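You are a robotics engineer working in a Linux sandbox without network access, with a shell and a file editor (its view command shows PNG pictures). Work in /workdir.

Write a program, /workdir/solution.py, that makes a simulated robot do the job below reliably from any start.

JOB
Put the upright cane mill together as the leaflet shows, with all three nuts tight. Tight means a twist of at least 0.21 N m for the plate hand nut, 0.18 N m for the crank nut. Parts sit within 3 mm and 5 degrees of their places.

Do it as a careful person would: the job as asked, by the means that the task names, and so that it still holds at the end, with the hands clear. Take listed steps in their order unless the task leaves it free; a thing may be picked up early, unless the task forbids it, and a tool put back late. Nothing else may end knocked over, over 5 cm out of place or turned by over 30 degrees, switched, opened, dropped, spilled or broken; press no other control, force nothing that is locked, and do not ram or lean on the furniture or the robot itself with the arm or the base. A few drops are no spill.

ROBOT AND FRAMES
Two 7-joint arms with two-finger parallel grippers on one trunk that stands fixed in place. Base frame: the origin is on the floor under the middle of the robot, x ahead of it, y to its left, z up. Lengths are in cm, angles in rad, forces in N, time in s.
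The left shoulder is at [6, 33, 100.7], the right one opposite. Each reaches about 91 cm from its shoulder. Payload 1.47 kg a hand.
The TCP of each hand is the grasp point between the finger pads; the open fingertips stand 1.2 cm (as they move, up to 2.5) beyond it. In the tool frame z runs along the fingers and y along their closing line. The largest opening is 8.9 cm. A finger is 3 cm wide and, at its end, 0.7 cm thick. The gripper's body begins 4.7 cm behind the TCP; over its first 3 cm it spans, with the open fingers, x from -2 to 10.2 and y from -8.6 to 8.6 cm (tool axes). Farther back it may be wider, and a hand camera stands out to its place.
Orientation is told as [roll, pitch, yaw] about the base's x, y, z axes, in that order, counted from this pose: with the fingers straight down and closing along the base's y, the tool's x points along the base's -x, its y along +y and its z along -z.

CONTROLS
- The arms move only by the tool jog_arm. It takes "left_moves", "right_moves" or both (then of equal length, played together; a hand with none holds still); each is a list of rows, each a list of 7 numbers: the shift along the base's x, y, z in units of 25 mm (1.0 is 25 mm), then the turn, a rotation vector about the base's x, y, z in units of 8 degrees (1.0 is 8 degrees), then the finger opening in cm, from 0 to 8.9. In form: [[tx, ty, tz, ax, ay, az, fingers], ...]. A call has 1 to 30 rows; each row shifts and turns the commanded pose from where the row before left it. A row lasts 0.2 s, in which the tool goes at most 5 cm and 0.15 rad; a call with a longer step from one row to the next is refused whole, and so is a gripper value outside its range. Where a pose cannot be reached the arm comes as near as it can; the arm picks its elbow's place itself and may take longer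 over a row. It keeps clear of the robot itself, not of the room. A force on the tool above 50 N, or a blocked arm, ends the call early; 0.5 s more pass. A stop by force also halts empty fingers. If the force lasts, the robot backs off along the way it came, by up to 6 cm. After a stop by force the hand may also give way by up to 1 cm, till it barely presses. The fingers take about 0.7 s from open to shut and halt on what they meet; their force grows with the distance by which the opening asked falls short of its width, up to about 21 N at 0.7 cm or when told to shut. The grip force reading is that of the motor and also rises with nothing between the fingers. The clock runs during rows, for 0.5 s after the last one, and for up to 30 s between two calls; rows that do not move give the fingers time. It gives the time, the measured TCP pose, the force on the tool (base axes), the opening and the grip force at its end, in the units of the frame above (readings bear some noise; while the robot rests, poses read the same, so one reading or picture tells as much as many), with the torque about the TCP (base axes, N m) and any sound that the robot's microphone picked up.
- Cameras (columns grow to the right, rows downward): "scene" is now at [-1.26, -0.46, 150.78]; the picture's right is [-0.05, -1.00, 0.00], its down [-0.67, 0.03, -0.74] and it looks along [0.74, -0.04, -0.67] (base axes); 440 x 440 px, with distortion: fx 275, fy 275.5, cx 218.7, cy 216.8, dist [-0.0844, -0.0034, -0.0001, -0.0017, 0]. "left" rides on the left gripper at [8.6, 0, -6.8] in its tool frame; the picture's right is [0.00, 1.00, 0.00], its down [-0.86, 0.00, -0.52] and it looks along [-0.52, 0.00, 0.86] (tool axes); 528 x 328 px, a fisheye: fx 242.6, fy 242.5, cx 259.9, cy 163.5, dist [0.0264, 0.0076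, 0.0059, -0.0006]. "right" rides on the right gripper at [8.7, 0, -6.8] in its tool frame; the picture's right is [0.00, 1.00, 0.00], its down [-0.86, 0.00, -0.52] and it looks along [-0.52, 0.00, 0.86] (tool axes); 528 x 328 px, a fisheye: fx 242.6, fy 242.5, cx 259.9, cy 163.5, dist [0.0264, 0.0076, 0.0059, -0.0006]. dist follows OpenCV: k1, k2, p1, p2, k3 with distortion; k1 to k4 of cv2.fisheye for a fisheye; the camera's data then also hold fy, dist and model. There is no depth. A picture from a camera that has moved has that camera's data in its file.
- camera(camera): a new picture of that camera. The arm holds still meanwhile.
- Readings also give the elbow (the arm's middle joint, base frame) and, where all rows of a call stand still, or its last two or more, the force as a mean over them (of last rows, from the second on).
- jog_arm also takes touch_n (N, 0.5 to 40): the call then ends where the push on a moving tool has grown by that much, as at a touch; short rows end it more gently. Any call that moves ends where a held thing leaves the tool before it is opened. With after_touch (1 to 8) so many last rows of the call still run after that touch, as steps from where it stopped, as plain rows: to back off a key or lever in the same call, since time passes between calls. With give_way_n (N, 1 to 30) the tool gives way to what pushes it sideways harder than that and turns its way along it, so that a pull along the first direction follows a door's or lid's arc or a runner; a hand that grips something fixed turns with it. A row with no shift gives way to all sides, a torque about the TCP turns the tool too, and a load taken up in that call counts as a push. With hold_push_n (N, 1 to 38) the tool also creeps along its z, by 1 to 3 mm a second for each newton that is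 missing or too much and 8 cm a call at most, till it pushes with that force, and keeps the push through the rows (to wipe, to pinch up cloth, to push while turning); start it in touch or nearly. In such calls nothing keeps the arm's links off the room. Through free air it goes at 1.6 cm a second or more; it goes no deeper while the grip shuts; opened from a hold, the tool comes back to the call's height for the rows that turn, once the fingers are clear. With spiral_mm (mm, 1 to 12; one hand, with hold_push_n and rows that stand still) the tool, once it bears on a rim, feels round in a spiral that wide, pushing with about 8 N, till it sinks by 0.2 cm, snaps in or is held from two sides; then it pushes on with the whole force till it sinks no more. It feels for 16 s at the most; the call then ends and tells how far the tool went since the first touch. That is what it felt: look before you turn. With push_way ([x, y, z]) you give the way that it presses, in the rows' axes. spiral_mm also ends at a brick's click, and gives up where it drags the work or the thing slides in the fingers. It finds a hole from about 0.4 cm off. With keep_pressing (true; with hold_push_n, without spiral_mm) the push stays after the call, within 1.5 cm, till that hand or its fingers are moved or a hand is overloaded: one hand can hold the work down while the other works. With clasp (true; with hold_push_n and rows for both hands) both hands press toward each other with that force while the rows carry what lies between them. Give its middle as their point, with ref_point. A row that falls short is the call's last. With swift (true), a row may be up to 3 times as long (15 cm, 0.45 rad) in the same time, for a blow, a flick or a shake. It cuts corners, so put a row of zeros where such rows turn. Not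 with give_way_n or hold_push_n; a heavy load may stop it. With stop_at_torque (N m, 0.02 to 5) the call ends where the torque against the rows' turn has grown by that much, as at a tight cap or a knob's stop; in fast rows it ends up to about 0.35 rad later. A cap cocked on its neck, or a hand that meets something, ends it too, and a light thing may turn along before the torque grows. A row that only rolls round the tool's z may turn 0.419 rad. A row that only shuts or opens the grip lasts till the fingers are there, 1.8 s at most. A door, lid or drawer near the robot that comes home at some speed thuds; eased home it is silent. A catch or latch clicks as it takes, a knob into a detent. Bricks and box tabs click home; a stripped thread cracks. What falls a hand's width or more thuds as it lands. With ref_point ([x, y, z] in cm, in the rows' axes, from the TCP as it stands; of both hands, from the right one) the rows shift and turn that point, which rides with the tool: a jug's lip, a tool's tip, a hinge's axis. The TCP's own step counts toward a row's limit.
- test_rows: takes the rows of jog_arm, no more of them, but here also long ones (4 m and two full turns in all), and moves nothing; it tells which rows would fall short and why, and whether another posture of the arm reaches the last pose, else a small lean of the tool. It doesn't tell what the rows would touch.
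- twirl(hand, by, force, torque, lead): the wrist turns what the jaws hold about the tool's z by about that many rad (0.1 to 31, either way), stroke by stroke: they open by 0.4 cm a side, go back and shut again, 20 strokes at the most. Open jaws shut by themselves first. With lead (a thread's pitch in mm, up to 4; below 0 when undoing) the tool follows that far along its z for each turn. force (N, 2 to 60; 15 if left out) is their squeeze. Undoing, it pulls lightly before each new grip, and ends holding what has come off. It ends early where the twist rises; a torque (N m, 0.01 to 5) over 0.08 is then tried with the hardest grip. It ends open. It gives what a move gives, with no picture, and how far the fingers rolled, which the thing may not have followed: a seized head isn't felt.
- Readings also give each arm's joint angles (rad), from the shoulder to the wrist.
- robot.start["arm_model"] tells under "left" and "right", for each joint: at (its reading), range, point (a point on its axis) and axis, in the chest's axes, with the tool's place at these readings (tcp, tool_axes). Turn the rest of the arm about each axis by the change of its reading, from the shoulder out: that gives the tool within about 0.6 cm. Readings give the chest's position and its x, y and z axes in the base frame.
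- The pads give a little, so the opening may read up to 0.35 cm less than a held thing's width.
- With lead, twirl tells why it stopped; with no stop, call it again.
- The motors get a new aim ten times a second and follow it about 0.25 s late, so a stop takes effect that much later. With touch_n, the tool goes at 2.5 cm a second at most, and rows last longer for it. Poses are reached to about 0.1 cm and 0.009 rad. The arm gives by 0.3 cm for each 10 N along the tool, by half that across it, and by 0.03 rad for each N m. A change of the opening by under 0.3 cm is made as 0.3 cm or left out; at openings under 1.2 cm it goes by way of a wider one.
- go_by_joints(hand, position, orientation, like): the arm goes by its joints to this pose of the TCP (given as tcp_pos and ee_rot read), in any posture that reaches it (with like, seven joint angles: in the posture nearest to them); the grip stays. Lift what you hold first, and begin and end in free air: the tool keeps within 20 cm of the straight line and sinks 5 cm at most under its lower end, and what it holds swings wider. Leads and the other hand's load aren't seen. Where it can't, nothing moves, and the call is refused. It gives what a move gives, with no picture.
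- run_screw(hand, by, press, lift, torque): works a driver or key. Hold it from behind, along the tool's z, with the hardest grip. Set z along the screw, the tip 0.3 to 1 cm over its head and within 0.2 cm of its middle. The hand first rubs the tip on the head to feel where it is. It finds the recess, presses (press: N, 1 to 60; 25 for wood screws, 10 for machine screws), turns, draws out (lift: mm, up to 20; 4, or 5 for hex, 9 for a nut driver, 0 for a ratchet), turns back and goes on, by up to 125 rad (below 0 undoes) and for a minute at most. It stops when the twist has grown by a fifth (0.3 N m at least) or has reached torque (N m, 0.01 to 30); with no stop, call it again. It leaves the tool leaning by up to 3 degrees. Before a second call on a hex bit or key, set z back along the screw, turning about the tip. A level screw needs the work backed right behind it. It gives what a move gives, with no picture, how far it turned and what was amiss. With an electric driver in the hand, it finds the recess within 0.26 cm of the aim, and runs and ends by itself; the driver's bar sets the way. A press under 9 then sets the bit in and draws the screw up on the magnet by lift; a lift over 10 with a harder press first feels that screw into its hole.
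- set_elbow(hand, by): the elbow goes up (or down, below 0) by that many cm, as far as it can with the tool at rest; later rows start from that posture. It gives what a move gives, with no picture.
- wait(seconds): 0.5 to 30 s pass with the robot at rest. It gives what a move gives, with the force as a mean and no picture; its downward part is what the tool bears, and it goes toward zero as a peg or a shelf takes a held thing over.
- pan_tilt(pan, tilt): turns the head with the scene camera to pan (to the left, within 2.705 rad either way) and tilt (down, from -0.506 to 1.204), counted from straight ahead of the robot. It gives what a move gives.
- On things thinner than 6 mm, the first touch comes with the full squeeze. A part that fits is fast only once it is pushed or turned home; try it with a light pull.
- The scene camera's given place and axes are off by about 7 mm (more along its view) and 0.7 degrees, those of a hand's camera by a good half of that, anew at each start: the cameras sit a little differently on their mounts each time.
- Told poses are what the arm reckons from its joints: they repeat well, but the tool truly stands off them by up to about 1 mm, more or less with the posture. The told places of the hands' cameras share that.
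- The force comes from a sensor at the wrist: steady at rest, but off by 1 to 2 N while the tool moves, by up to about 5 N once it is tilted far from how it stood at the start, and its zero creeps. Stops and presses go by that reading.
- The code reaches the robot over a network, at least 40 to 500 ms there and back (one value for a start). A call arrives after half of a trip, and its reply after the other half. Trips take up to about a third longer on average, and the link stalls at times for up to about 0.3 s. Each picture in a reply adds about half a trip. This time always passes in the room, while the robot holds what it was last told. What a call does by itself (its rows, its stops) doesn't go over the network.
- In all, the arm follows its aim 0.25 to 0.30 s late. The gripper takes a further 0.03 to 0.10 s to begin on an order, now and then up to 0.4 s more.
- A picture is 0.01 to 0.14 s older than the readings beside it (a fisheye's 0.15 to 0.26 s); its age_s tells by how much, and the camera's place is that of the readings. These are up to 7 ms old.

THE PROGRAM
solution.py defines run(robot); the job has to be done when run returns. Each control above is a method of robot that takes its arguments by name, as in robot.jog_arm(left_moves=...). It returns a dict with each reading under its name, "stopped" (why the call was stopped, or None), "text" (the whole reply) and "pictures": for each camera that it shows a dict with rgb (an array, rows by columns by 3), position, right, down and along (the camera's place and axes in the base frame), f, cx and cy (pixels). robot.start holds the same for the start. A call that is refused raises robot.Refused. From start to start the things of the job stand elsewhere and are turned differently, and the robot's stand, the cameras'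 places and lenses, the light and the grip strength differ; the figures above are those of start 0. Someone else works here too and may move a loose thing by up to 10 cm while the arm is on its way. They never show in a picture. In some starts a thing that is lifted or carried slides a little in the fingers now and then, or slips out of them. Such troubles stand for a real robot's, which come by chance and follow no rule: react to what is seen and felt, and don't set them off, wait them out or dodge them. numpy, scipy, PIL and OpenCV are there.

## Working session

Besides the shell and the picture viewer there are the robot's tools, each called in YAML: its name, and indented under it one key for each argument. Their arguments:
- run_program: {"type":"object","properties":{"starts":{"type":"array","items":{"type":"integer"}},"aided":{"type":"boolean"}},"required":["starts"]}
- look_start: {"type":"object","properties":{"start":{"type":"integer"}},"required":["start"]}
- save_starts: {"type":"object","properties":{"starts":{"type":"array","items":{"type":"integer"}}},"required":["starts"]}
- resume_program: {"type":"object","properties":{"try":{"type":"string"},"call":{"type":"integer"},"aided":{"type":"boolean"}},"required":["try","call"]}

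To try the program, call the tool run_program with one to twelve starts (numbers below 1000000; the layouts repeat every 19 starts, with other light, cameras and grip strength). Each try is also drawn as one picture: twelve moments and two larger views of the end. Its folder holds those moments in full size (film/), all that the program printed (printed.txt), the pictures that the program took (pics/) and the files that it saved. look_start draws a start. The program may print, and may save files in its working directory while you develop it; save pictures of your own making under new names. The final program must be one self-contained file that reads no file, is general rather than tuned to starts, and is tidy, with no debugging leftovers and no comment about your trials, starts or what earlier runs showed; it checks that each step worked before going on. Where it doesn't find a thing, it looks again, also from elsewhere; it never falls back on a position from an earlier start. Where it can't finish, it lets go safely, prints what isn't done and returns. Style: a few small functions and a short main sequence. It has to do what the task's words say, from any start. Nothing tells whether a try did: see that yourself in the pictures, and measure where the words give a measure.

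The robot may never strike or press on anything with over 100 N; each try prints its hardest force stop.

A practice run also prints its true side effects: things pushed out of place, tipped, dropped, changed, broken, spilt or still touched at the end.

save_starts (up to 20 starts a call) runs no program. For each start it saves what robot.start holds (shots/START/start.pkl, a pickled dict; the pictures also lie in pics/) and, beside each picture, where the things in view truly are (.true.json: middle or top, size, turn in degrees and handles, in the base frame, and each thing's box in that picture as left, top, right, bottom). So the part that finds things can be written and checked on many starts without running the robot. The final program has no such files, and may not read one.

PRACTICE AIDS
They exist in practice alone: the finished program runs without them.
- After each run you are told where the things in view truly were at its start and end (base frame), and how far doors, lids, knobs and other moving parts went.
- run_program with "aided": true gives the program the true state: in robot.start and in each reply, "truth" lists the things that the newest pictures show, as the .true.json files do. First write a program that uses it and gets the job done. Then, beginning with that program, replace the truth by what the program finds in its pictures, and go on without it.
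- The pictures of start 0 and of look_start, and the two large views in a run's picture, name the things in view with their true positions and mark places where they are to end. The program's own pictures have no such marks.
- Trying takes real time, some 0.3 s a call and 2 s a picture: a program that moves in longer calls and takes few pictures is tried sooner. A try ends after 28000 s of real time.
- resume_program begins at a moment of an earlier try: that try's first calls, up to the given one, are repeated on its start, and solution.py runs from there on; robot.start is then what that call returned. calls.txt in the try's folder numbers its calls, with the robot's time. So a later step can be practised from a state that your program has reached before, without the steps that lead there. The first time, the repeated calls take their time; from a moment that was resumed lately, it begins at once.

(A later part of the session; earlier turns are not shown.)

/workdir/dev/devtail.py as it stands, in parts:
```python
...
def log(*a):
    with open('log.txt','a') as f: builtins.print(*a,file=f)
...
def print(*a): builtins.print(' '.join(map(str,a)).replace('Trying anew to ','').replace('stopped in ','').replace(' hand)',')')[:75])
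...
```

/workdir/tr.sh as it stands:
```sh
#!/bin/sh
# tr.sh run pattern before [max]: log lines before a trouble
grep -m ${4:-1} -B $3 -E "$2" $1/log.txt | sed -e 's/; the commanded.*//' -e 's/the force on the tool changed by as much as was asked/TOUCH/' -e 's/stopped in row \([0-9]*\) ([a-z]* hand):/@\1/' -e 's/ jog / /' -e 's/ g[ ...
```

run_program:
  starts: [37,40,50,55,56,59,20,21,22,23,25,26]
  aided: true

```text
start 37: the program ran to its end; ended at 2703 s after 1143 calls; force stops 0; side effects: none; picture: runs/034_start37/film.png
truly, at the start (base frame, cm): brass bush middle [59.3, -16.7, 75.1], turned -70.0 degrees; brass bush middle [52.6, -22.6, 75.1], turned -106.0 degrees; brass bush middle [57.6, -31.9, 75.1], turned -71.0 degrees; brass bush middle [54.4, -15.1, 75.1], turned -110.0 degrees; brass bush middle [74.7, -23.4, 75.1], turned -69.0 degrees; brass bush middle [64.3, -31.5, 75.1], turned -126.0 degrees; driving roller middle [71.0, 37.5, 81.7], turned -90.0 degrees; side roller middle [71.0, 29.0, 79.9], turned -90.0 degrees; side roller middle [71.0, 20.5, 79.9], turned -90.0 degrees; cane guide middle [71.1, 14.2, 78.6], turned -90.0 degrees; spacer sleeve middle [60.5, -36.5, 78.0], turned -84.0 degrees; spacer sleeve middle [52.7, -42.4, 78.0], turned -128.0 degrees; mill top plate middle [60.8, 23.3, 75.5], turned -96.0 degrees; mill crank middle [78.3, -14.8, 76.7], turned -94.0 degrees; plate hand nut middle [66.8, -24.6, 74.9], turned -70.0 degrees; plate hand nut middle [76.3, -29.5, 74.9], turned -110.0 degrees
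truly, at the end (base frame, cm): brass bush middle [70.6, -3.0, 86.3], turned -89.0 degrees; brass bush middle [67.3, -6.8, 86.3], turned -27.0 degrees; brass bush middle [67.4, 0.9, 86.3], turned -111.0 degrees; driving roller middle [70.7, -3.0, 83.8], turned -96.0 degrees; side roller middle [67.3, -6.7, 82.0], turned -107.0 degrees; side roller middle [67.4, 0.9, 82.0], turned -98.0 degrees; cane guide middle [66.7, -3.0, 79.7], turned -90.0 degrees; spacer sleeve middle [70.0, 4.8, 81.4], turned -57.0 degrees; spacer sleeve middle [70.0, -10.8, 81.4], turned -97.0 degrees; mill top plate middle [68.9, -3.0, 86.9], turned -90.0 degrees; mill crank middle [74.5, -2.9, 91.5], turned 0.0 degrees; plate hand nut middle [70.0, 4.8, 87.3], turned -31.0 degrees; plate hand nut middle [70.0, -10.8, 87.3], turned -71.0 degrees; crank nut middle [70.7, -3.0, 90.8], turned 128.0 degrees
fit the bush: row 11 (right): the held thing left the tool; the commanded p
fit the bush: the bush is no longer where it was
The mill is put together and its three nuts are tight.
DONE

start 40: the program ran to its end; ended at 2085 s after 991 calls; force stops 0; side effects: none; picture: runs/034_start40/film.png
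truly, at the start (base frame, cm): brass bush middle [53.2, -13.4, 75.1], turned -113.0 degrees; brass bush middle [54.4, -29.6, 75.1], turned -83.0 degrees; brass bush middle [52.0, -34.4, 75.1], turned -91.0 degrees; brass bush middle [59.7, -14.1, 75.1], turned -72.0 degrees; brass bush middle [62.4, -26.2, 75.1], turned -98.0 degrees; brass bush middle [63.3, -31.3, 75.1], turned -118.0 degrees; driving roller middle [71.0, 37.5, 81.7], turned -90.0 degrees; side roller middle [71.0, 29.0, 79.9], turned -90.0 degrees; side roller middle [71.0, 20.5, 79.9], turned -90.0 degrees; cane guide middle [71.1, 14.2, 78.6], turned -90.0 degrees; spacer sleeve middle [57.6, -40.1, 78.0], turned -121.0 degrees; spacer sleeve middle [63.1, -45.2, 78.0], turned -67.0 degrees; mill top plate middle [55.9, 24.5, 75.5], turned -84.0 degrees; mill crank middle [79.9, -18.1, 76.7], turned -61.0 degrees; plate hand nut middle [67.1, -20.8, 74.9], turned -108.0 degrees; plate hand nut middle [71.1, -30.4, 74.9], turned -58.0 degrees
truly, at the end (base frame, cm): brass bush middle [67.3, -6.8, 86.3], turned -26.0 degrees; brass bush middle [67.5, 0.9, 86.3], turned 7.0 degrees; brass bush middle [70.6, -3.0, 86.3], turned -90.0 degrees; driving roller middle [70.6, -3.0, 83.8], turned -96.0 degrees; side roller middle [67.3, -6.8, 82.0], turned -105.0 degrees; side roller middle [67.5, 0.9, 82.0], turned -100.0 degrees; cane guide middle [66.8, -3.0, 79.7], turned -90.0 degrees; spacer sleeve middle [70.0, 4.9, 81.4], turned -95.0 degrees; spacer sleeve middle [70.0, -10.8, 81.4], turned -46.0 degrees; mill top plate middle [69.0, -3.0, 86.9], turned -90.0 degrees; mill crank middle [74.5, -3.0, 91.5], turned 0.0 degrees; plate hand nut middle [70.0, -10.8, 87.3], turned -70.0 degrees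; plate hand nut middle [70.0, 4.8, 87.3], turned -20.0 degrees; crank nut middle [70.6, -3.0, 90.8], turned 127.0 degrees
The mill is put together and its three nuts are tight.
DONE

start 50: the program ran to its end; ended at 2210 s after 981 calls; force stops 0; side effects: none; picture: runs/034_start50/film.png
truly, at the start (base frame, cm): brass bush middle [60.3, -16.2, 75.1], turned -99.0 degrees; brass bush middle [52.7, -24.3, 75.1], turned -65.0 degrees; brass bush middle [54.9, -31.3, 75.1], turned -83.0 degrees; brass bush middle [58.3, -10.3, 75.1], turned -114.0 degrees; brass bush middle [67.2, -18.5, 75.1], turned -87.0 degrees; brass bush middle [59.7, -26.5, 75.1], turned -65.0 degrees; driving roller middle [71.0, 37.5, 81.7], turned -90.0 degrees; side roller middle [71.0, 29.0, 79.9], turned -90.0 degrees; side roller middle [71.0, 20.5, 79.9], turned -90.0 degrees; cane guide middle [71.1, 14.2, 78.6], turned -90.0 degrees; spacer sleeve middle [67.8, -45.2, 78.0], turned -118.0 degrees; spacer sleeve middle [61.6, -44.3, 78.0], turned -63.0 degrees; mill top plate middle [55.8, 16.2, 75.5], turned -98.0 degrees; mill crank middle [77.4, -16.8, 76.7], turned -91.0 degrees; plate hand nut middle [77.1, -26.3, 74.9], turned -90.0 degrees; plate hand nut middle [66.3, -32.4, 74.9], turned -127.0 degrees
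truly, at the end (base frame, cm): brass bush middle [67.4, 0.8, 86.3], turned -18.0 degrees; brass bush middle [67.3, -6.8, 86.3], turned 10.0 degrees; brass bush middle [70.6, -3.1, 86.3], turned -123.0 degrees; driving roller middle [70.6, -3.1, 83.8], turned -96.0 degrees; side roller middle [67.3, -6.8, 82.0], turned -106.0 degrees; side roller middle [67.4, 0.9, 82.0], turned -101.0 degrees; cane guide middle [66.8, -3.0, 79.7], turned -90.0 degrees; spacer sleeve middle [70.0, 4.8, 81.4], turned -84.0 degrees; spacer sleeve middle [70.0, -10.8, 81.4], turned -48.0 degrees; mill top plate middle [68.9, -3.0, 86.9], turned -90.0 degrees; mill crank middle [74.4, -3.1, 91.5], turned 0.0 degrees; plate hand nut middle [70.0, -10.8, 87.3], turned -95.0 degrees; plate hand nut middle [70.0, 4.8, 87.3], turned -82.0 degrees; crank nut middle [70.6, -3.1, 90.8], turned 165.0 degrees
The mill is put together and its three nuts are tight.
DONE

start 55: the program ran to its end; ended at 2208 s after 1033 calls; force stops 0; side effects: none; picture: runs/034_start55/film.png
truly, at the start (base frame, cm): brass bush middle [53.0, -24.3, 75.1], turned -78.0 degrees; brass bush middle [58.1, -22.7, 75.1], turned -73.0 degrees; brass bush middle [53.3, -35.3, 75.1], turned -111.0 degrees; brass bush middle [57.9, -9.7, 75.1], turned -113.0 degrees; brass bush middle [60.3, -29.5, 75.1], turned -111.0 degrees; brass bush middle [60.5, -34.1, 75.1], turned -87.0 degrees; driving roller middle [71.0, 37.5, 81.7], turned -90.0 degrees; side roller middle [71.0, 29.0, 79.9], turned -90.0 degrees; side roller middle [71.0, 20.5, 79.9], turned -90.0 degrees; cane guide middle [71.1, 14.2, 78.6], turned -90.0 degrees; spacer sleeve middle [58.9, -45.2, 78.0], turned -97.0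 degrees; spacer sleeve middle [58.0, -39.0, 78.0], turned -52.0 degrees; mill top plate middle [58.1, 24.4, 75.5], turned -108.0 degrees; mill crank middle [75.9, -23.1, 76.7], turned -81.0 degrees; plate hand nut middle [67.3, -21.0, 74.9], turned -111.0 degrees; plate hand nut middle [70.2, -26.8, 74.9], turned -91.0 degrees
truly, at the end (base frame, cm): brass bush middle [70.6, -3.1, 86.3], turned -162.0 degrees; brass bush middle [67.3, -6.8, 86.3], turned 45.0 degrees; brass bush middle [67.4, 0.8, 86.3], turned -6.0 degrees; driving roller middle [70.6, -3.1, 83.8], turned -96.0 degrees; side roller middle [67.3, -6.8, 82.0], turned -55.0 degrees; side roller middle [67.4, 0.9, 82.0], turned -74.0 degrees; cane guide middle [66.8, -3.0, 79.7], turned -90.0 degrees; spacer sleeve middle [70.0, -10.8, 81.4], turned -90.0 degrees; spacer sleeve middle [70.0, 4.8, 81.4], turned -37.0 degrees; mill top plate middle [68.9, -3.1, 86.9], turned -90.0 degrees; mill crank middle [74.5, -3.1, 91.5], turned 0.0 degrees; plate hand nut middle [70.0, -10.8, 87.3], turned -71.0 degrees; plate hand nut middle [70.0, 4.8, 87.3], turned -70.0 degrees; crank nut middle [70.7, -3.1, 90.8], turned -157.0 degrees
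fit the crank nut: row 11 (right): the held thing left the tool; the comman
The mill is put together and its three nuts are tight.
DONE

start 56: the program ran to its end; ended at 2006 s after 979 calls; force stops 0; side effects: none; picture: runs/034_start56/film.png
truly, at the start (base frame, cm): brass bush middle [59.3, -16.7, 75.1], turned -70.0 degrees; brass bush middle [52.6, -22.6, 75.1], turned -106.0 degrees; brass bush middle [57.6, -31.9, 75.1], turned -71.0 degrees; brass bush middle [54.4, -15.1, 75.1], turned -110.0 degrees; brass bush middle [74.7, -23.4, 75.1], turned -69.0 degrees; brass bush middle [64.3, -31.5, 75.1], turned -126.0 degrees; driving roller middle [71.0, 37.5, 81.7], turned -90.0 degrees; side roller middle [71.0, 29.0, 79.9], turned -90.0 degrees; side roller middle [71.0, 20.5, 79.9], turned -90.0 degrees; cane guide middle [71.1, 14.2, 78.6], turned -90.0 degrees; spacer sleeve middle [60.5, -36.5, 78.0], turned -84.0 degrees; spacer sleeve middle [52.7, -42.4, 78.0], turned -128.0 degrees; mill top plate middle [60.8, 23.3, 75.5], turned -96.0 degrees; mill crank middle [78.3, -14.8, 76.7], turned -94.0 degrees; plate hand nut middle [66.8, -24.6, 74.9], turned -70.0 degrees; plate hand nut middle [76.3, -29.5, 74.9], turned -110.0 degrees
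truly, at the end (base frame, cm): brass bush middle [67.3, -6.8, 86.3], turned 11.0 degrees; brass bush middle [67.5, 0.8, 86.3], turned -31.0 degrees; brass bush middle [70.6, -3.1, 86.3], turned -126.0 degrees; driving roller middle [70.6, -3.0, 83.8], turned -96.0 degrees; side roller middle [67.3, -6.8, 82.0], turned -106.0 degrees; side roller middle [67.5, 0.9, 82.0], turned -100.0 degrees; cane guide middle [66.8, -3.0, 79.7], turned -90.0 degrees; spacer sleeve middle [70.1, 4.8, 81.4], turned -62.0 degrees; spacer sleeve middle [70.0, -10.8, 81.4], turned -106.0 degrees; mill top plate middle [69.0, -3.1, 86.9], turned -90.0 degrees; mill crank middle [74.5, -3.0, 91.5], turned 0.0 degrees; plate hand nut middle [70.0, 4.8, 87.3], turned -24.0 degrees; plate hand nut middle [70.0, -10.8, 87.3], turned -66.0 degrees; crank nut middle [70.6, -3.0, 90.8], turned 147.0 degrees
The mill is put together and its three nuts are tight.
DONE

start 59: the program ran to its end; ended at 2510 s after 1250 calls; force stops 0; side effects: none; picture: runs/034_start59/film.png
truly, at the start (base frame, cm): brass bush middle [53.2, -13.4, 75.1], turned -113.0 degrees; brass bush middle [54.4, -29.6, 75.1], turned -83.0 degrees; brass bush middle [52.0, -34.4, 75.1], turned -91.0 degrees; brass bush middle [59.7, -14.1, 75.1], turned -72.0 degrees; brass bush middle [62.4, -26.2, 75.1], turned -98.0 degrees; brass bush middle [63.3, -31.3, 75.1], turned -118.0 degrees; driving roller middle [71.0, 37.5, 81.7], turned -90.0 degrees; side roller middle [71.0, 29.0, 79.9], turned -90.0 degrees; side roller middle [71.0, 20.5, 79.9], turned -90.0 degrees; cane guide middle [71.1, 14.2, 78.6], turned -90.0 degrees; spacer sleeve middle [57.6, -40.1, 78.0], turned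 -121.0 degrees; spacer sleeve middle [63.1, -45.2, 78.0], turned -67.0 degrees; mill top plate middle [55.9, 24.5, 75.5], turned -84.0 degrees; mill crank middle [79.9, -18.1, 76.7], turned -61.0 degrees; plate hand nut middle [67.1, -20.8, 74.9], turned -108.0 degrees; plate hand nut middle [71.1, -30.4, 74.9], turned -58.0 degrees
truly, at the end (base frame, cm): brass bush middle [53.2, -13.4, 75.1], turned -113.0 degrees; brass bush middle [70.6, -2.9, 77.3], turned -101.0 degrees; brass bush middle [67.4, -6.8, 77.3], turned -100.0 degrees; brass bush middle [59.7, -14.1, 75.1], turned -72.0 degrees; brass bush middle [56.0, 0.8, 75.1], turned -163.0 degrees; brass bush middle [67.4, 0.9, 77.3], turned -73.0 degrees; driving roller middle [69.6, -2.8, 84.2], turned -85.0 degrees; side roller middle [71.0, 29.0, 79.9], turned -90.0 degrees; side roller middle [71.0, 20.5, 79.9], turned -90.0 degrees; cane guide middle [66.6, -3.1, 79.7], turned -90.0 degrees; spacer sleeve middle [57.6, -40.1, 78.0], turned -121.0 degrees; spacer sleeve middle [63.1, -45.2, 78.0], turned -67.0 degrees; mill top plate middle [55.9, 24.5, 75.5], turned -84.0 degrees; mill crank middle [79.9, -18.1, 76.7], turned -61.0 degrees; plate hand nut middle [67.7, -20.1, 74.9], turned -109.0 degrees; plate hand nut middle [71.1, -30.4, 74.9], turned -58.0 degrees
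fit the bush: the bush is not seen in its seat
fit the bush: row 7 (right): the held thing left the tool; the commanded po
fit the bush: row 5 (right): the held thing left the tool; the commanded po
fit the bush: the bush is not between the fingers
fit the roller: the roller is not seen in its seat
fit the roller: the roller that comes next is not to be seen
fit the roller: the roller that comes next is not to be seen
fit the roller: the roller that comes next is not to be seen
fit the roller: the roller that comes next is not to be seen
fit the roller: the roller that comes next is not to be seen
fit the roller: the roller that comes next is not to be seen
fit the roller: the roller that comes next is not to be seen
fit the roller: the roller that comes next is not to be seen
fit the roller: the roller that comes next is not to be seen
fit the roller: the roller that comes next is not to be seen
fit the roller: the roller that comes next is not to be seen
Stopped: cannot fit the roller. Not done: fit the roller, fit the roller, f
DONE

start 20: the program ran to its end; ended at 1874 s after 984 calls; force stops 0; side effects: none; picture: runs/034_start20/film.png
truly, at the start (base frame, cm): brass bush middle [56.3, -24.1, 75.1], turned -80.0 degrees; brass bush middle [61.2, -16.3, 75.1], turned -75.0 degrees; brass bush middle [52.8, -30.8, 75.1], turned -99.0 degrees; brass bush middle [64.0, -24.2, 75.1], turned -85.0 degrees; brass bush middle [57.8, -29.3, 75.1], turned -103.0 degrees; brass bush middle [65.2, -37.6, 75.1], turned -70.0 degrees; driving roller middle [71.0, 37.5, 81.7], turned -90.0 degrees; side roller middle [71.0, 29.0, 79.9], turned -90.0 degrees; side roller middle [71.0, 20.5, 79.9], turned -90.0 degrees; cane guide middle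 [71.1, 14.2, 78.6], turned -90.0 degrees; spacer sleeve middle [52.1, -37.6, 78.0], turned -87.0 degrees; spacer sleeve middle [53.8, -41.9, 78.0], turned -124.0 degrees; mill top plate middle [60.1, 24.0, 75.5], turned -94.0 degrees; mill crank middle [79.9, -26.6, 76.7], turned -98.0 degrees; plate hand nut middle [70.0, -23.6, 74.9], turned -89.0 degrees; plate hand nut middle [72.4, -31.1, 74.9], turned -67.0 degrees
truly, at the end (base frame, cm): brass bush middle [67.4, 0.9, 77.3], turned -36.0 degrees; brass bush middle [61.2, -16.3, 75.1], turned -75.0 degrees; brass bush middle [52.8, -30.8, 75.1], turned -99.0 degrees; brass bush middle [67.4, -6.9, 77.3], turned -84.0 degrees; brass bush middle [57.8, -29.3, 75.1], turned -103.0 degrees; brass bush middle [70.6, -3.1, 77.3], turned -73.0 degrees; driving roller middle [69.8, -3.2, 84.1], turned -96.0 degrees; side roller middle [71.0, 29.0, 79.9], turned -90.0 degrees; side roller middle [71.0, 20.5, 79.9], turned -90.0 degrees; cane guide middle [66.6, -3.0, 79.7], turned -90.0 degrees; spacer sleeve middle [52.1, -37.6, 78.0], turned -87.0 degrees; spacer sleeve middle [53.8, -41.9, 78.0], turned -124.0 degrees; mill top plate middle [60.1, 24.0, 75.5], turned -94.0 degrees; mill crank middle [79.9, -26.6, 76.7], turned -98.0 degrees; plate hand nut middle [70.0, -23.6, 74.9], turned -89.0 degrees; plate hand nut middle [72.4, -31.1, 74.9], turned -67.0 degrees
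fit the roller: the roller is not seen in its seat
fit the roller: the roller that comes next is not to be seen
fit the roller: the roller that comes next is not to be seen
fit the roller: the roller that comes next is not to be seen
fit the roller: the roller that comes next is not to be seen
fit the roller: the roller that comes next is not to be seen
fit the roller: the roller that comes next is not to be seen
fit the roller: the roller that comes next is not to be seen
fit the roller: the roller that comes next is not to be seen
fit the roller: the roller that comes next is not to be seen
fit the roller: the roller that comes next is not to be seen
fit the roller: the roller that comes next is not to be seen
Stopped: cannot fit the roller. Not done: fit the roller, fit the roller, f
DONE

start 21: the program ran to its end; ended at 2115 s after 885 calls; force stops 0; side effects: none; picture: runs/034_start21/film.png
truly, at the start (base frame, cm): brass bush middle [53.2, -13.4, 75.1], turned -113.0 degrees; brass bush middle [54.4, -29.6, 75.1], turned -83.0 degrees; brass bush middle [52.0, -34.4, 75.1], turned -91.0 degrees; brass bush middle [59.7, -14.1, 75.1], turned -72.0 degrees; brass bush middle [62.4, -26.2, 75.1], turned -98.0 degrees; brass bush middle [63.3, -31.3, 75.1], turned -118.0 degrees; driving roller middle [71.0, 37.5, 81.7], turned -90.0 degrees; side roller middle [71.0, 29.0, 79.9], turned -90.0 degrees; side roller middle [71.0, 20.5, 79.9], turned -90.0 degrees; cane guide middle [71.1, 14.2, 78.6], turned -90.0 degrees; spacer sleeve middle [57.6, -40.1, 78.0], turned -121.0 degrees; spacer sleeve middle [63.1, -45.2, 78.0], turned -67.0 degrees; mill top plate middle [55.9, 24.5, 75.5], turned -84.0 degrees; mill crank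 middle [79.9, -18.1, 76.7], turned -61.0 degrees; plate hand nut middle [67.1, -20.8, 74.9], turned -108.0 degrees; plate hand nut middle [71.1, -30.4, 74.9], turned -58.0 degrees
truly, at the end (base frame, cm): brass bush middle [53.2, -13.4, 75.1], turned -113.0 degrees; brass bush middle [55.8, 4.8, 75.1], turned 89.0 degrees; brass bush middle [56.1, -23.4, 75.1], turned 17.0 degrees; brass bush middle [59.8, -13.5, 75.1], turned -80.0 degrees; brass bush middle [61.6, -26.4, 75.1], turned -93.0 degrees; brass bush middle [61.5, -32.1, 75.1], turned -118.0 degrees; driving roller middle [71.0, 37.5, 81.7], turned -90.0 degrees; side roller middle [71.0, 29.0, 79.9], turned -90.0 degrees; side roller middle [71.0, 20.5, 79.9], turned -90.0 degrees; cane guide middle [71.1, 14.2, 78.6], turned -90.0 degrees; spacer sleeve middle [57.6, -40.1, 78.0], turned -121.0 degrees; spacer sleeve middle [63.1, -45.2, 78.0], turned -67.0 degrees; mill top plate middle [55.9, 24.5, 75.5], turned -84.0 degrees; mill crank middle [79.9, -18.1, 76.7], turned -61.0 degrees; plate hand nut middle [67.1, -20.8, 74.9], turned -108.0 degrees; plate hand nut middle [56.9, -3.8, 74.9], turned -58.0 degrees
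k3 n1 b3 [rank nut is to be seen] k1 [no longer where it was] n1 b3 [rank n
DONE

start 22: the program ran to its end; ended at 2443 s after 1034 calls; force stops 0; side effects: none; picture: runs/034_start22/film.png
truly, at the start (base frame, cm): brass bush middle [57.0, -16.9, 75.1], turned -64.0 degrees; brass bush middle [54.9, -22.2, 75.1], turned -121.0 degrees; brass bush middle [52.5, -32.4, 75.1], turned -93.0 degrees; brass bush middle [59.9, -23.5, 75.1], turned -113.0 degrees; brass bush middle [74.8, -32.3, 75.1], turned -82.0 degrees; brass bush middle [58.2, -34.5, 75.1], turned -85.0 degrees; driving roller middle [71.0, 37.5, 81.7], turned -90.0 degrees; side roller middle [71.0, 29.0, 79.9], turned -90.0 degrees; side roller middle [71.0, 20.5, 79.9], turned -90.0 degrees; cane guide middle [71.1, 14.2, 78.6], turned -90.0 degrees; spacer sleeve middle [56.2, -44.2, 78.0], turned -67.0 degrees; spacer sleeve middle [73.1, -43.2, 78.0], turned -56.0 degrees; mill top plate middle [59.1, 19.6, 75.5], turned -83.0 degrees; mill crank middle [76.1, -23.3, 76.7], turned -101.0 degrees; plate hand nut middle [69.3, -19.9, 74.9], turned -76.0 degrees; plate hand nut middle [67.3, -25.9, 74.9], turned -85.0 degrees
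truly, at the end (base frame, cm): 
k1 n1 b2 k1 n1 b4 [rank nut is to be seen] k2 n1 b1
DONE

start 23: the program ran to its end; ended at 2856 s after 1078 calls; force stops 0; side effects: cm nut1 on the floor; picture: runs/034_start23/film.png
truly, at the start (base frame, cm): brass bush middle [54.4, -14.8, 75.1], turned -118.0 degrees; brass bush middle [54.5, -25.3, 75.1], turned -127.0 degrees; brass bush middle [56.2, -35.2, 75.1], turned -87.0 degrees; brass bush middle [59.9, -12.7, 75.1], turned -83.0 degrees; brass bush middle [61.4, -27.4, 75.1], turned -92.0 degrees; brass bush middle [61.0, -33.2, 75.1], turned -80.0 degrees; driving roller middle [71.0, 37.5, 81.7], turned -90.0 degrees; side roller middle [71.0, 29.0, 79.9], turned -90.0 degrees; side roller middle [71.0, 20.5, 79.9], turned -90.0 degrees; cane guide middle [71.1, 14.2, 78.6], turned -90.0 degrees; spacer sleeve middle [52.2, -45.9, 78.0], turned -94.0 degrees; spacer sleeve middle [70.9, -35.6, 78.0], turned -101.0 degrees; mill top plate middle [58.3, 24.5, 75.5], turned -92.0 degrees; mill crank middle [76.7, -31.3, 76.7], turned -83.0 degrees; plate hand nut middle [70.4, -19.4, 74.9], turned -63.0 degrees; plate hand nut middle [71.1, -29.2, 74.9], turned -111.0 degrees
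truly, at the end (base frame, cm): brass bush middle [54.2, -13.7, 75.1], turned -109.0 degrees; brass bush middle [55.6, -19.0, 75.1], turned -126.0 degrees; brass bush middle [57.3, -5.3, 75.1], turned -32.0 degrees; brass bush middle [59.9, -12.8, 75.1], turned -81.0 degrees; brass bush middle [61.4, -27.4, 75.1], turned -92.0 degrees; brass bush middle [61.0, -33.2, 75.1], turned -80.0 degrees; driving roller middle [71.0, 37.5, 81.7], turned -90.0 degrees; side roller middle [71.0, 29.0, 79.9], turned -90.0 degrees; side roller middle [71.0, 20.5, 79.9], turned -90.0 degrees; cane guide middle [71.1, 14.2, 78.6], turned -90.0 degrees; spacer sleeve middle [52.2, -45.9, 78.0], turned -94.0 degrees; spacer sleeve middle [70.9, -35.6, 78.0], turned -101.0 degrees; mill top plate middle [58.3, 24.5, 75.5], turned -92.0 degrees; mill crank middle [76.7, -31.3, 76.7], turned -83.0 degrees; plate hand nut middle [56.7, -10.9, 74.9], turned -4.0 degrees; plate hand nut middle [-158.8, -21.7, 1.0], turned 63.0 degrees
k2 n1 b1 k1 n1 b1 k2 n1 b1
DONE

start 25: the program ran to its end; ended at 3393 s after 1336 calls; force stops 0; side effects: cm nut0 on the floor; picture: runs/034_start25/film.png
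truly, at the start (base frame, cm): brass bush middle [58.4, -16.1, 75.1], turned -80.0 degrees; brass bush middle [55.5, -23.7, 75.1], turned -108.0 degrees; brass bush middle [53.1, -36.8, 75.1], turned -75.0 degrees; brass bush middle [65.1, -19.5, 75.1], turned -98.0 degrees; brass bush middle [63.1, -25.1, 75.1], turned -108.0 degrees; brass bush middle [59.0, -37.4, 75.1], turned -77.0 degrees; driving roller middle [71.0, 37.5, 81.7], turned -90.0 degrees; side roller middle [71.0, 29.0, 79.9], turned -90.0 degrees; side roller middle [71.0, 20.5, 79.9], turned -90.0 degrees; cane guide middle [71.1, 14.2, 78.6], turned -90.0 degrees; spacer sleeve middle [53.0, -42.3, 78.0], turned -98.0 degrees; spacer sleeve middle [72.1, -42.9, 78.0], turned -94.0 degrees; mill top plate middle [58.9, 18.2, 75.5], turned -66.0 degrees; mill crank middle [82.7, -28.6, 76.7], turned -78.0 degrees; plate hand nut middle [82.6, -20.0, 74.9], turned -92.0 degrees; plate hand nut middle [74.2, -33.5, 74.9], turned -107.0 degrees
truly, at the end (base frame, cm): 
k1 n1 b4 k4 n3 b1 [no longer where it was] k1 [falls short of its aim] n1 b
DONE

start 26: the program ran to its end; ended at 4094 s after 1533 calls; force stops 1, the hardest at 50 N; side effects: none; picture: runs/034_start26/film.png
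truly, at the start (base frame, cm): brass bush middle [54.4, -18.3, 75.1], turned -109.0 degrees; brass bush middle [53.4, -29.8, 75.1], turned -89.0 degrees; brass bush middle [52.2, -36.8, 75.1], turned -85.0 degrees; brass bush middle [58.3, -24.1, 75.1], turned -64.0 degrees; brass bush middle [64.4, -23.6, 75.1], turned -124.0 degrees; brass bush middle [58.6, -35.1, 75.1], turned -108.0 degrees; driving roller middle [71.0, 37.5, 81.7], turned -90.0 degrees; side roller middle [71.0, 29.0, 79.9], turned -90.0 degrees; side roller middle [71.0, 20.5, 79.9], turned -90.0 degrees; cane guide middle [71.1, 14.2, 78.6], turned -90.0 degrees; spacer sleeve middle [52.6, -43.5, 78.0], turned -89.0 degrees; spacer sleeve middle [64.2, -36.6, 78.0], turned -98.0 degrees; mill top plate middle [60.1, 24.9, 75.5], turned -99.0 degrees; mill crank middle [78.7, -27.7, 76.7], turned -106.0 degrees; plate hand nut middle [71.9, -20.0, 74.9], turned -87.0 degrees; plate hand nut middle [72.7, -27.9, 74.9], turned -105.0 degrees
truly, at the end (base frame, cm): brass bush middle [54.4, -18.3, 75.1], turned -109.0 degrees; brass bush middle [62.1, -11.4, 75.1], turned -54.0 degrees; brass bush middle [52.2, -36.8, 75.1], turned -85.0 degrees; brass bush middle [58.6, -2.7, 75.1], turned -177.0 degrees; brass bush middle [60.2, -26.5, 75.1], turned -109.0 degrees; brass bush middle [58.6, -35.1, 75.1], turned -108.0 degrees; driving roller middle [71.0, 37.5, 81.7], turned -90.0 degrees; side roller middle [71.0, 29.0, 79.9], turned -90.0 degrees; side roller middle [71.0, 20.5, 79.9], turned -90.0 degrees; cane guide middle [71.1, 14.2, 78.6], turned -90.0 degrees; spacer sleeve middle [52.6, -43.5, 78.0], turned -89.0 degrees; spacer sleeve middle [64.2, -36.6, 78.0], turned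 -98.0 degrees; mill top plate middle [60.1, 24.9, 75.5], turned -99.0 degrees; mill crank middle [78.7, -27.7, 76.7], turned -106.0 degrees; plate hand nut middle [57.8, -8.8, 75.0], turned 30.0 degrees; plate hand nut middle [67.6, -28.7, 75.2], turned 136.0 degrees
k2 n1 b1 k1 n1 b4 [ot between the fingers] k4 n1 b1
DONE
```

```bash
cd /workdir; for s in 59 20; do ./tr.sh runs/034_start$s "TROUBLE the roller is not seen" 42 1 190 | grep -v camera; echo; done
```

```text
  #454 l t984.6 [70.06 37.31 88.98] [-0.002 0.349 3.14] F[-0.5 1.0 5.2] w0.69 
  #455 l t986.0 [70.06 37.31 88.79] [-0.002 0.349 3.14] F[0.4 1.2 1.9] w2.95 
  #456 l t988.2 [70.05 37.39 85.75] [-0.002 0.349 3.14] F[0.5 1.0 1.8] w2.95 {'touch_n': 6}
  #457 l t989.9 [70.05 37.36 85.75] [0.0 0.349 3.14] F[0.6 0.2 1.8] w0.99 
grasp roller [70.89 37.36 74.17] 0.0 [-3.17  0.   11.17]
  #458 l t991.7 [70.07 37.36 88.87] [-0.002 0.347 3.14] F[0.6 1.1 -0.6] w0.99 
  #459 l t993.7 [56.67 37.4 88.93] [-0.002 0.347 3.14] F[0.7 1.0 -0.7] w0.99 
  #460 l t995.1 [56.72 37.41 89.89] [-0.003 0.349 3.14] F[0.6 1.1 -0.8] w0.99 
  #461 l t998.9 [56.74 -3.16 89.9] [-0.002 0.349 3.14] F[0.3 0.9 -0.3] w0.99 
  #462 l t1000.5 [56.69 -3.08 97.0] [-0.003 0.349 3.14] F[0.6 1.0 -0.6] w0.99 
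  #463 l t1002.6 [69.72 -3.08 96.96] [-0.002 0.347 -3.134] F[0.6 0.9 -0.6] w0.99 
held roller [70.53 -3.05 93.88] [-0.15 -0.02] -0.0 -0.02 0.46
TRUTH driving roller [70.7, -3.0, 92.9] -90.0 1 [85.5, 100.3]
  #465 l t1004.9 [69.69 -3.09 90.96] [-0.002 0.347 -3.134] F[0.6 1.0 -0.6] w0.99 
  #466 l t1006.4 [69.7 -3.13 90.93] [-0.002 0.346 -3.134] F[0.1 0.9 -0.2] w0.99 {'touch_n': 3} @5 TOUCH
touch [-0.04  0.04  3.08]
  #467 l t1012.0 [69.97 -2.77 89.79] [0.004 0.347 -3.135] F[0.1 1.0 0.4] w0.99 {'hold_push_n': 8, 'spiral_mm': 3} the left tool went since the first touch: [0.19, 0.35, -1.13] @3 it sank and
  #468 l t1013.2 [69.89 -3.01 89.82] [0.004 0.347 -3.135] F[0.3 1.0 -0.5] w0.99 
  #469 l t1014.7 [69.93 -3.01 89.82] [0.003 0.349 -3.135] F[0.6 1.0 0.0] w0.99 {'touch_n': 3} @4 TOUCH
touch [0.22 0.1  1.97]
  #470 l t1031.9 [70.16 -2.8 88.8] [-0.004 0.351 -3.107] F[0.7 1.0 -0.8] w0.99 {'hold_push_n': 8, 'spiral_mm': 3} the left tool went since the first touch: [0.21, 0.2, -1.01]
  #471 l t1033.5 [69.94 -3.03 88.94] [0.007 0.351 3.126] F[0.5 1.0 -0.5] w0.99 
  #472 l t1035.7 [69.95 -3.05 88.42] [0.007 0.351 3.126] F[0.9 1.0 0.3] w0.99 {'touch_n': 3} @8 TOUCH
touch [ 0.26 -0.01  0.57]
  #473 l t1037.1 [69.95 -3.05 88.5] [0.009 0.351 3.126] F[0.7 1.1 3.2] w1.96 
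  #474 l t1038.9 [69.89 -3.07 99.58] [-0.002 0.351 3.14] F[0.4 1.0 1.9] w1.92 
  #475 go_ l t1040.5 [59.53 -3.17 99.38] [0.002 0.546 3.14] F[0.6 1.0 2.5] w1.92  q [0.658, 0.298, 0.019, 1.749, -0.522, 0.719, 1.004]
  #476 l t1041.8 [59.6 -3.15 99.31] [0.002 0.539 3.142] F[0.6 1.3 2.9] w8.88 
sits roller 0.31 [-0.27  0.03  0.   -0.  ] 0.08
TRUTH driving roller [69.6, -2.8, 84.2] -85.0 26 [76.1, 92.2]
  #478 go_ l t1043.0 [71.57 0.81 99.4] [-0.002 0.539 3.142] F[0.7 0.9 3.1] w8.88  q [0.583, 0.578, -0.094, 1.356, -0.302, 0.757, 0.689]
  #479 l t1044.2 [71.61 0.85 99.37] [-0.002 0.541 -3.142] F[0.7 1.4 2.9] w8.88 
sits roller 0.13 [-0.21 -0.14  0.    0.  ] -0.05
TRUTH driving roller [69.6, -2.8, 84.2] -85.0 26 [76.1, 92.2]
  #481 go_ l t1045.3 [66.63 -3.11 99.41] [-0.002 0.543 -3.14] F[0.5 1.3 3.2] w8.88  q [0.693, 0.497, -0.11, 1.471, -0.368, 0.754, 0.826]
  #482 l t1046.5 [66.62 -3.15 99.38] [-0.002 0.541 -3.142] F[0.7 1.3 3.0] w8.88 
sits roller 0.2 [-0.1   0.04  0.   -0.  ] 0.02
TRUTH driving roller [69.6, -2.8, 84.2] -85.0 26 [76.1, 92.2]
TROUBLE the roller is not seen in its seat 483

  #188 l t348.3 [69.95 37.55 88.99] [0.0 0.354 3.138] F[-0.3 0.4 2.0] w0.68 
  #189 l t349.6 [69.94 37.55 88.85] [0.0 0.345 3.138] F[0.2 0.8 -0.4] w2.96 
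  #190 l t352.0 [69.95 37.55 85.8] [0.0 0.345 3.138] F[0.0 0.8 0.1] w2.96 {'touch_n': 6}
  #191 l t353.6 [69.94 37.52 85.8] [0.0 0.345 3.138] F[-0.1 0.1 0.2] w1.0 
grasp roller [70.8  37.56 74.21] 0.0 [-3.11  0.   11.2 ]
  #192 l t355.4 [69.9 37.59 89.03] [0.0 0.345 3.138] F[-0.1 0.9 -2.8] w1.0 
  #193 l t357.6 [56.58 37.49 89.05] [0.0 0.345 3.14] F[0.1 1.0 -2.7] w1.0 
  #194 l t359.0 [56.6 37.51 90.0] [0.0 0.345 3.138] F[0.1 0.8 -2.9] w1.0 
  #195 l t362.8 [56.6 -2.97 89.99] [0.0 0.353 3.14] F[-0.4 1.1 -2.2] w1.0 
  #196 l t364.5 [56.58 -2.98 97.16] [0.0 0.353 3.14] F[-0.2 0.9 -2.4] w1.0 
  #197 l t366.7 [69.49 -2.91 97.09] [0.0 0.353 3.14] F[0.0 1.0 -2.7] w1.0 
held roller [70.45 -2.91 94.  ] [-0.11  0.16] 0.0 0.0 0.48
TRUTH driving roller [70.6, -2.9, 93.0] -90.0 1 [85.6, 100.5]
  #199 l t369.1 [69.54 -2.91 91.11] [0.0 0.353 3.14] F[0.2 1.1 -2.5] w1.0 
  #200 l t370.6 [69.56 -2.93 91.09] [0.0 0.353 3.14] F[0.6 0.9 -1.8] w1.0 {'touch_n': 3} @5 TOUCH
touch [-0.02  0.03  3.2 ]
  #201 l t379.2 [69.71 -2.58 89.78] [-0.005 0.338 -3.137] F[0.2 0.9 -1.7] w1.0 {'hold_push_n': 8, 'spiral_mm': 3} the left tool went since the first touch: [0.07, 0.35, -1.3] @3 it sank and 
  #202 l t380.6 [69.57 -2.8 89.77] [-0.002 0.353 -3.14] F[0.0 1.0 -2.8] w1.0 
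  #203 l t382.0 [69.59 -2.81 89.77] [-0.002 0.353 -3.14] F[0.1 0.7 -2.0] w1.0 {'touch_n': 3} @4 TOUCH
touch [0.01 0.17 1.88]
  #204 l t399.2 [69.85 -2.77 88.42] [-0.005 0.354 -3.116] F[-0.4 1.1 -1.3] w1.0 {'hold_push_n': 8, 'spiral_mm': 3} the left tool went since the first touch: [0.23, 0.07, -1.33] @3 it sank an
  #205 l t400.4 [69.86 -2.81 88.43] [0.003 0.353 -3.14] F[-0.1 0.8 -2.2] w1.0 
  #206 l t401.9 [69.86 -2.81 88.41] [0.003 0.353 -3.14] F[-0.1 0.7 -1.2] w1.0 {'touch_n': 3} @5 TOUCH
touch [0.28 0.12 0.52]
  #207 l t403.3 [69.85 -2.81 88.41] [0.004 0.353 3.136] F[0.0 0.8 0.1] w1.92 
  #208 l t405.1 [69.81 -2.81 99.63] [0.002 0.351 3.134] F[0.0 1.0 0.7] w1.92 
  #209 go_ l t406.9 [59.53 -2.92 99.43] [0.002 0.541 -3.14] F[-0.3 1.4 0.3] w1.92  q [0.649, 0.295, 0.024, 1.749, -0.513, 0.723, 0.995]
  #210 l t408.7 [59.52 -2.96 99.41] [0.002 0.539 -3.141] F[0.1 1.2 0.1] w8.88 
sits roller 0.37 [-0.19  0.    0.   -0.  ] -0.12
TRUTH driving roller [69.8, -3.2, 84.1] -96.0 27 [76.0, 92.2]
  #212 go_ l t410.0 [71.54 1.02 99.44] [0.0 0.535 -3.14] F[0.1 1.1 0.1] w8.88  q [0.578, 0.574, -0.089, 1.36, -0.302, 0.759, 0.688]
  #213 l t411.1 [71.53 1.05 99.44] [0.0 0.538 -3.14] F[0.3 1.8 0.1] w8.88 
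sits roller 0.2 [0.01 0.33 0.   0.  ] 0.05
TRUTH driving roller [69.8, -3.2, 84.1] -96.0 27 [76.0, 92.2]
  #215 go_ l t412.2 [66.53 -2.97 99.49] [0.0 0.541 -3.138] F[-0.2 1.6 0.2] w8.88  q [0.688, 0.492, -0.105, 1.477, -0.368, 0.756, 0.826]
  #216 l t413.4 [66.55 -2.98 99.45] [0.0 0.537 -3.14] F[0.0 1.4 0.0] w8.88 
sits roller 0.11 [0.01 0.2  0.   0.  ] -0.08
TRUTH driving roller [69.8, -3.2, 84.1] -96.0 27 [76.0, 92.2]
TROUBLE the roller is not seen in its seat 217
```

```bash
cd /workdir && cat > dev/st2.py <<'EOF'
import glob,re,collections,sys
D=collections.defaultdict(list)
for d in sorted(sum([glob.glob(f'runs/{p}_*') for p in sys.argv[1:]],[])):
    name=None;seq=[]
    def flush():
        if seq: D[name].append((d[5:8]+'_'+d.split('start')[1],list(seq)));seq.clear()
    for l in open(d+'/log.txt'):
        if l.startswith('STEP'): flush();name=' '.join(l.split()[1:-2])
        if l.startswith('touch'): seq.append(tuple(map(float,l[l.index('[')+1:l.index(']')].split())))
    flush()
for k,v in D.items():
    print(k,len(v),collections.Counter(len(s) for _,s in v),'final z',min(s[-1][2] for _,s in v),max(s[-1][2] for _,s in v))
    for r,s in v:
        if len(s)>(1 if k in('roller','cane guide') else 2): print('    ',r,s)
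EOF
python3 dev/st2.py 025 027 033 034; grep -E "^  #(467|470) " runs/034_start59/log.txt | cut -c100-600; grep -E "^  #(201|204) " runs/034_start20/log.txt | cut -c100-600
```

```text
bush 196 Counter({1: 106, 2: 84, 3: 5, 4: 1}) final z -0.22 0.55
     027_29 [(-0.01, 0.0, 2.36), (0.14, 0.1, 1.65), (-0.05, -0.19, -0.06)]
     033_29 [(-0.03, 0.03, 1.11), (-0.05, 0.01, 0.44), (-0.19, -0.08, 0.44)]
     033_29 [(0.03, -0.06, 1.18), (-0.02, -0.11, 0.42), (-0.17, -0.21, 0.43)]
     034_20 [(0.07, 0.03, 1.2), (-0.54, 0.04, 0.52), (-0.18, -0.07, 0.66), (-0.32, 0.01, 0.45)]
     034_20 [(0.05, 0.03, 1.22), (-0.42, 0.07, 0.46), (-0.13, 0.04, -0.13)]
     034_59 [(0.09, 0.02, 1.21), (-0.58, -0.1, 0.45), (-0.65, 0.06, 0.36)]
cane guide 35 Counter({2: 30, 1: 4, 3: 1}) final z -0.09 0.13
     025_29 [(0.03, -0.06, 1.51), (-0.05, 0.03, -0.02)]
     025_32 [(-0.03, -0.06, 1.4), (0.24, 0.04, -0.07)]
     025_37 [(0.0, -0.02, 1.46), (-0.01, -0.07, 0.0)]
     025_41 [(0.01, -0.0, 1.43), (-0.03, -0.0, -0.02)]
     027_29 [(0.06, -0.08, 1.58), (-0.24, -0.06, 0.01)]
     027_35 [(-0.0, -0.03, 1.5), (-0.04, 0.02, -0.0)]
     027_40 [(-0.07, -0.07, 1.53), (-0.1, -0.02, -0.02)]
     027_41 [(0.01, -0.09, 1.48), (-0.07, -0.05, 0.0)]
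     027_44 [(-0.04, -0.01, 1.54), (-0.11, -0.05, 0.01)]
     027_46 [(-0.06, -0.0, 1.49), (-0.09, -0.02, 0.01)]
     027_47 [(-0.0, -0.03, 1.41), (-0.03, -0.06, -0.02)]
     027_49 [(-0.05, -0.05, 1.41), (-0.09, -0.03, -0.04)]
     027_50 [(-0.01, 0.0, 1.44), (0.24, 0.02, -0.06)]
     027_52 [(-0.01, -0.06, 1.51), (-0.02, -0.02, 0.0)]
     027_53 [(-0.0, -0.05, 1.41), (-0.06, -0.04, -0.03)]
     033_37 [(0.03, -0.01, 1.51), (-0.05, -0.02, -0.01)]
     033_40 [(-0.08, -0.04, 1.44), (-0.1, -0.01, -0.0)]
     033_41 [(-0.02, 0.01, 1.41), (0.04, -0.0, -0.03)]
     033_44 [(-0.04, 0.02, 1.63), (-0.08, -0.03, 0.13)]
     033_50 [(0.02, 0.01, 1.44), (0.02, -0.01, -0.01)]
     033_54 [(-0.02, -0.03, 1.44), (0.19, 0.03, -0.06)]
     033_55 [(0.04, -0.03, 1.5), (0.02, -0.0, 0.01)]
     033_56 [(0.0, -0.08, 1.47), (-0.06, 0.02, 0.0)]
     033_57 [(-0.04, -0.08, 1.46), (-0.09, -0.07, -0.01)]
     033_58 [(0.04, -0.0, -0.15), (0.01, 0.06, 1.51), (0.07, -0.01, -0.01)]
     034_20 [(-0.07, -0.05, 1.5), (-0.08, -0.06, 0.01)]
     034_40 [(-0.05, 0.0, 1.39), (-0.06, -0.01, -0.09)]
     034_50 [(0.01, -0.0, 1.43), (-0.02, 0.03, -0.02)]
     034_55 [(0.01, 0.03, 1.44), (-0.06, 0.02, 0.0)]
     034_56 [(0.01, 0.01, 1.48), (0.0, 0.03, -0.02)]
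     034_59 [(0.03, -0.05, 1.62), (-0.28, -0.0, 0.01)]
roller 101 Counter({1: 82, 2: 12, 3: 6, 4: 1}) final z -0.19 0.57
     025_37 [(0.07, 0.03, 1.41), (0.17, -0.02, -0.43), (0.06, 0.06, -0.01)]
     025_41 [(0.03, 0.01, 0.97), (0.16, 0.06, -0.58), (0.04, 0.01, 0.06)]
     027_29 [(-0.04, -0.0, 3.06), (-0.13, -0.08, 2.23), (-0.0, -0.33, 2.21), (0.21, 0.05, 0.0)]
     027_29 [(-0.02, -0.02, 3.22), (-0.13, -0.24, 0.01)]
     027_41 [(-0.03, 0.07, 2.03), (-0.11, -0.1, -0.03)]
     027_47 [(0.07, -0.03, 2.01), (0.1, -0.08, -0.07)]
     033_29 [(0.08, 0.03, 2.0), (0.14, -0.02, -0.05)]
     033_29 [(0.01, -0.02, 1.71), (0.3, 0.05, -0.22), (-0.04, 0.0, -0.0)]
     033_40 [(-0.07, -0.05, 0.34), (-0.08, -0.15, 0.23)]
     033_41 [(0.06, -0.1, 0.27), (0.24, -0.15, 0.06)]
     033_44 [(0.04, 0.08, 1.98), (-0.14, -0.05, -0.03)]
     033_44 [(-0.02, 0.01, 1.94), (-0.28, 0.06, -0.12)]
     033_50 [(0.06, -0.05, 1.99), (0.12, -0.12, -0.15)]
     034_20 [(-0.02, 0.03, 3.2), (0.01, 0.17, 1.88), (0.28, 0.12, 0.52)]
     034_37 [(0.08, 0.07, 0.27), (0.18, -0.0, 0.19)]
     034_40 [(0.0, -0.07, 1.88), (0.15, -0.07, -0.11)]
     034_55 [(0.02, 0.04, 2.01), (-0.09, -0.03, -0.06)]
     034_55 [(0.06, -0.01, 1.99), (-0.19, -0.15, 1.83), (0.01, -0.13, -0.19)]
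     034_59 [(-0.04, 0.04, 3.08), (0.22, 0.1, 1.97), (0.26, -0.01, 0.57)]
spacer sleeve 61 Counter({1: 42, 2: 19}) final z -1.92 0.3
top plate 30 Counter({2: 19, 1: 8, 3: 2, 4: 1}) final z -0.2 0.54
     027_29 [(0.05, -0.02, 2.55), (0.12, 0.09, 1.75), (-0.12, 0.11, 0.7), (-0.12, 0.09, 0.04)]
     033_37 [(-0.06, 0.02, 1.57), (0.01, -0.06, 0.59), (-0.08, 0.02, 0.54)]
     033_40 [(-0.06, 0.0, 0.97), (-0.03, 0.07, 0.72), (-0.02, 0.13, 0.02)]
plate hand nut 50 Counter({2: 28, 1: 22}) final z -0.15 0.12
crank nut 17 Counter({1: 16, 2: 1}) final z -0.08 0.03
.99 g24.9 {'hold_push_n': 8, 'spiral_mm': 3} the left tool went since the first touch: [0.19, 0.35, -1.13] stopped in row 3 (left hand): it sank and bears again, or is held from two sides; the commanded pose is now the measured one
.99 g25.0 {'hold_push_n': 8, 'spiral_mm': 3} the left tool went since the first touch: [0.21, 0.2, -1.01]
1.0 g27.8 {'hold_push_n': 8, 'spiral_mm': 3} the left tool went since the first touch: [0.07, 0.35, -1.3] stopped in row 3 (left hand): it sank and bears again, or is held from two sides; the commanded pose is now the measured one
w1.0 g27.8 {'hold_push_n': 8, 'spiral_mm': 3} the left tool went since the first touch: [0.23, 0.07, -1.33] stopped in row 3 (left hand): it sank and bears again, or is held from two sides; the commanded pose is now the measured one
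```

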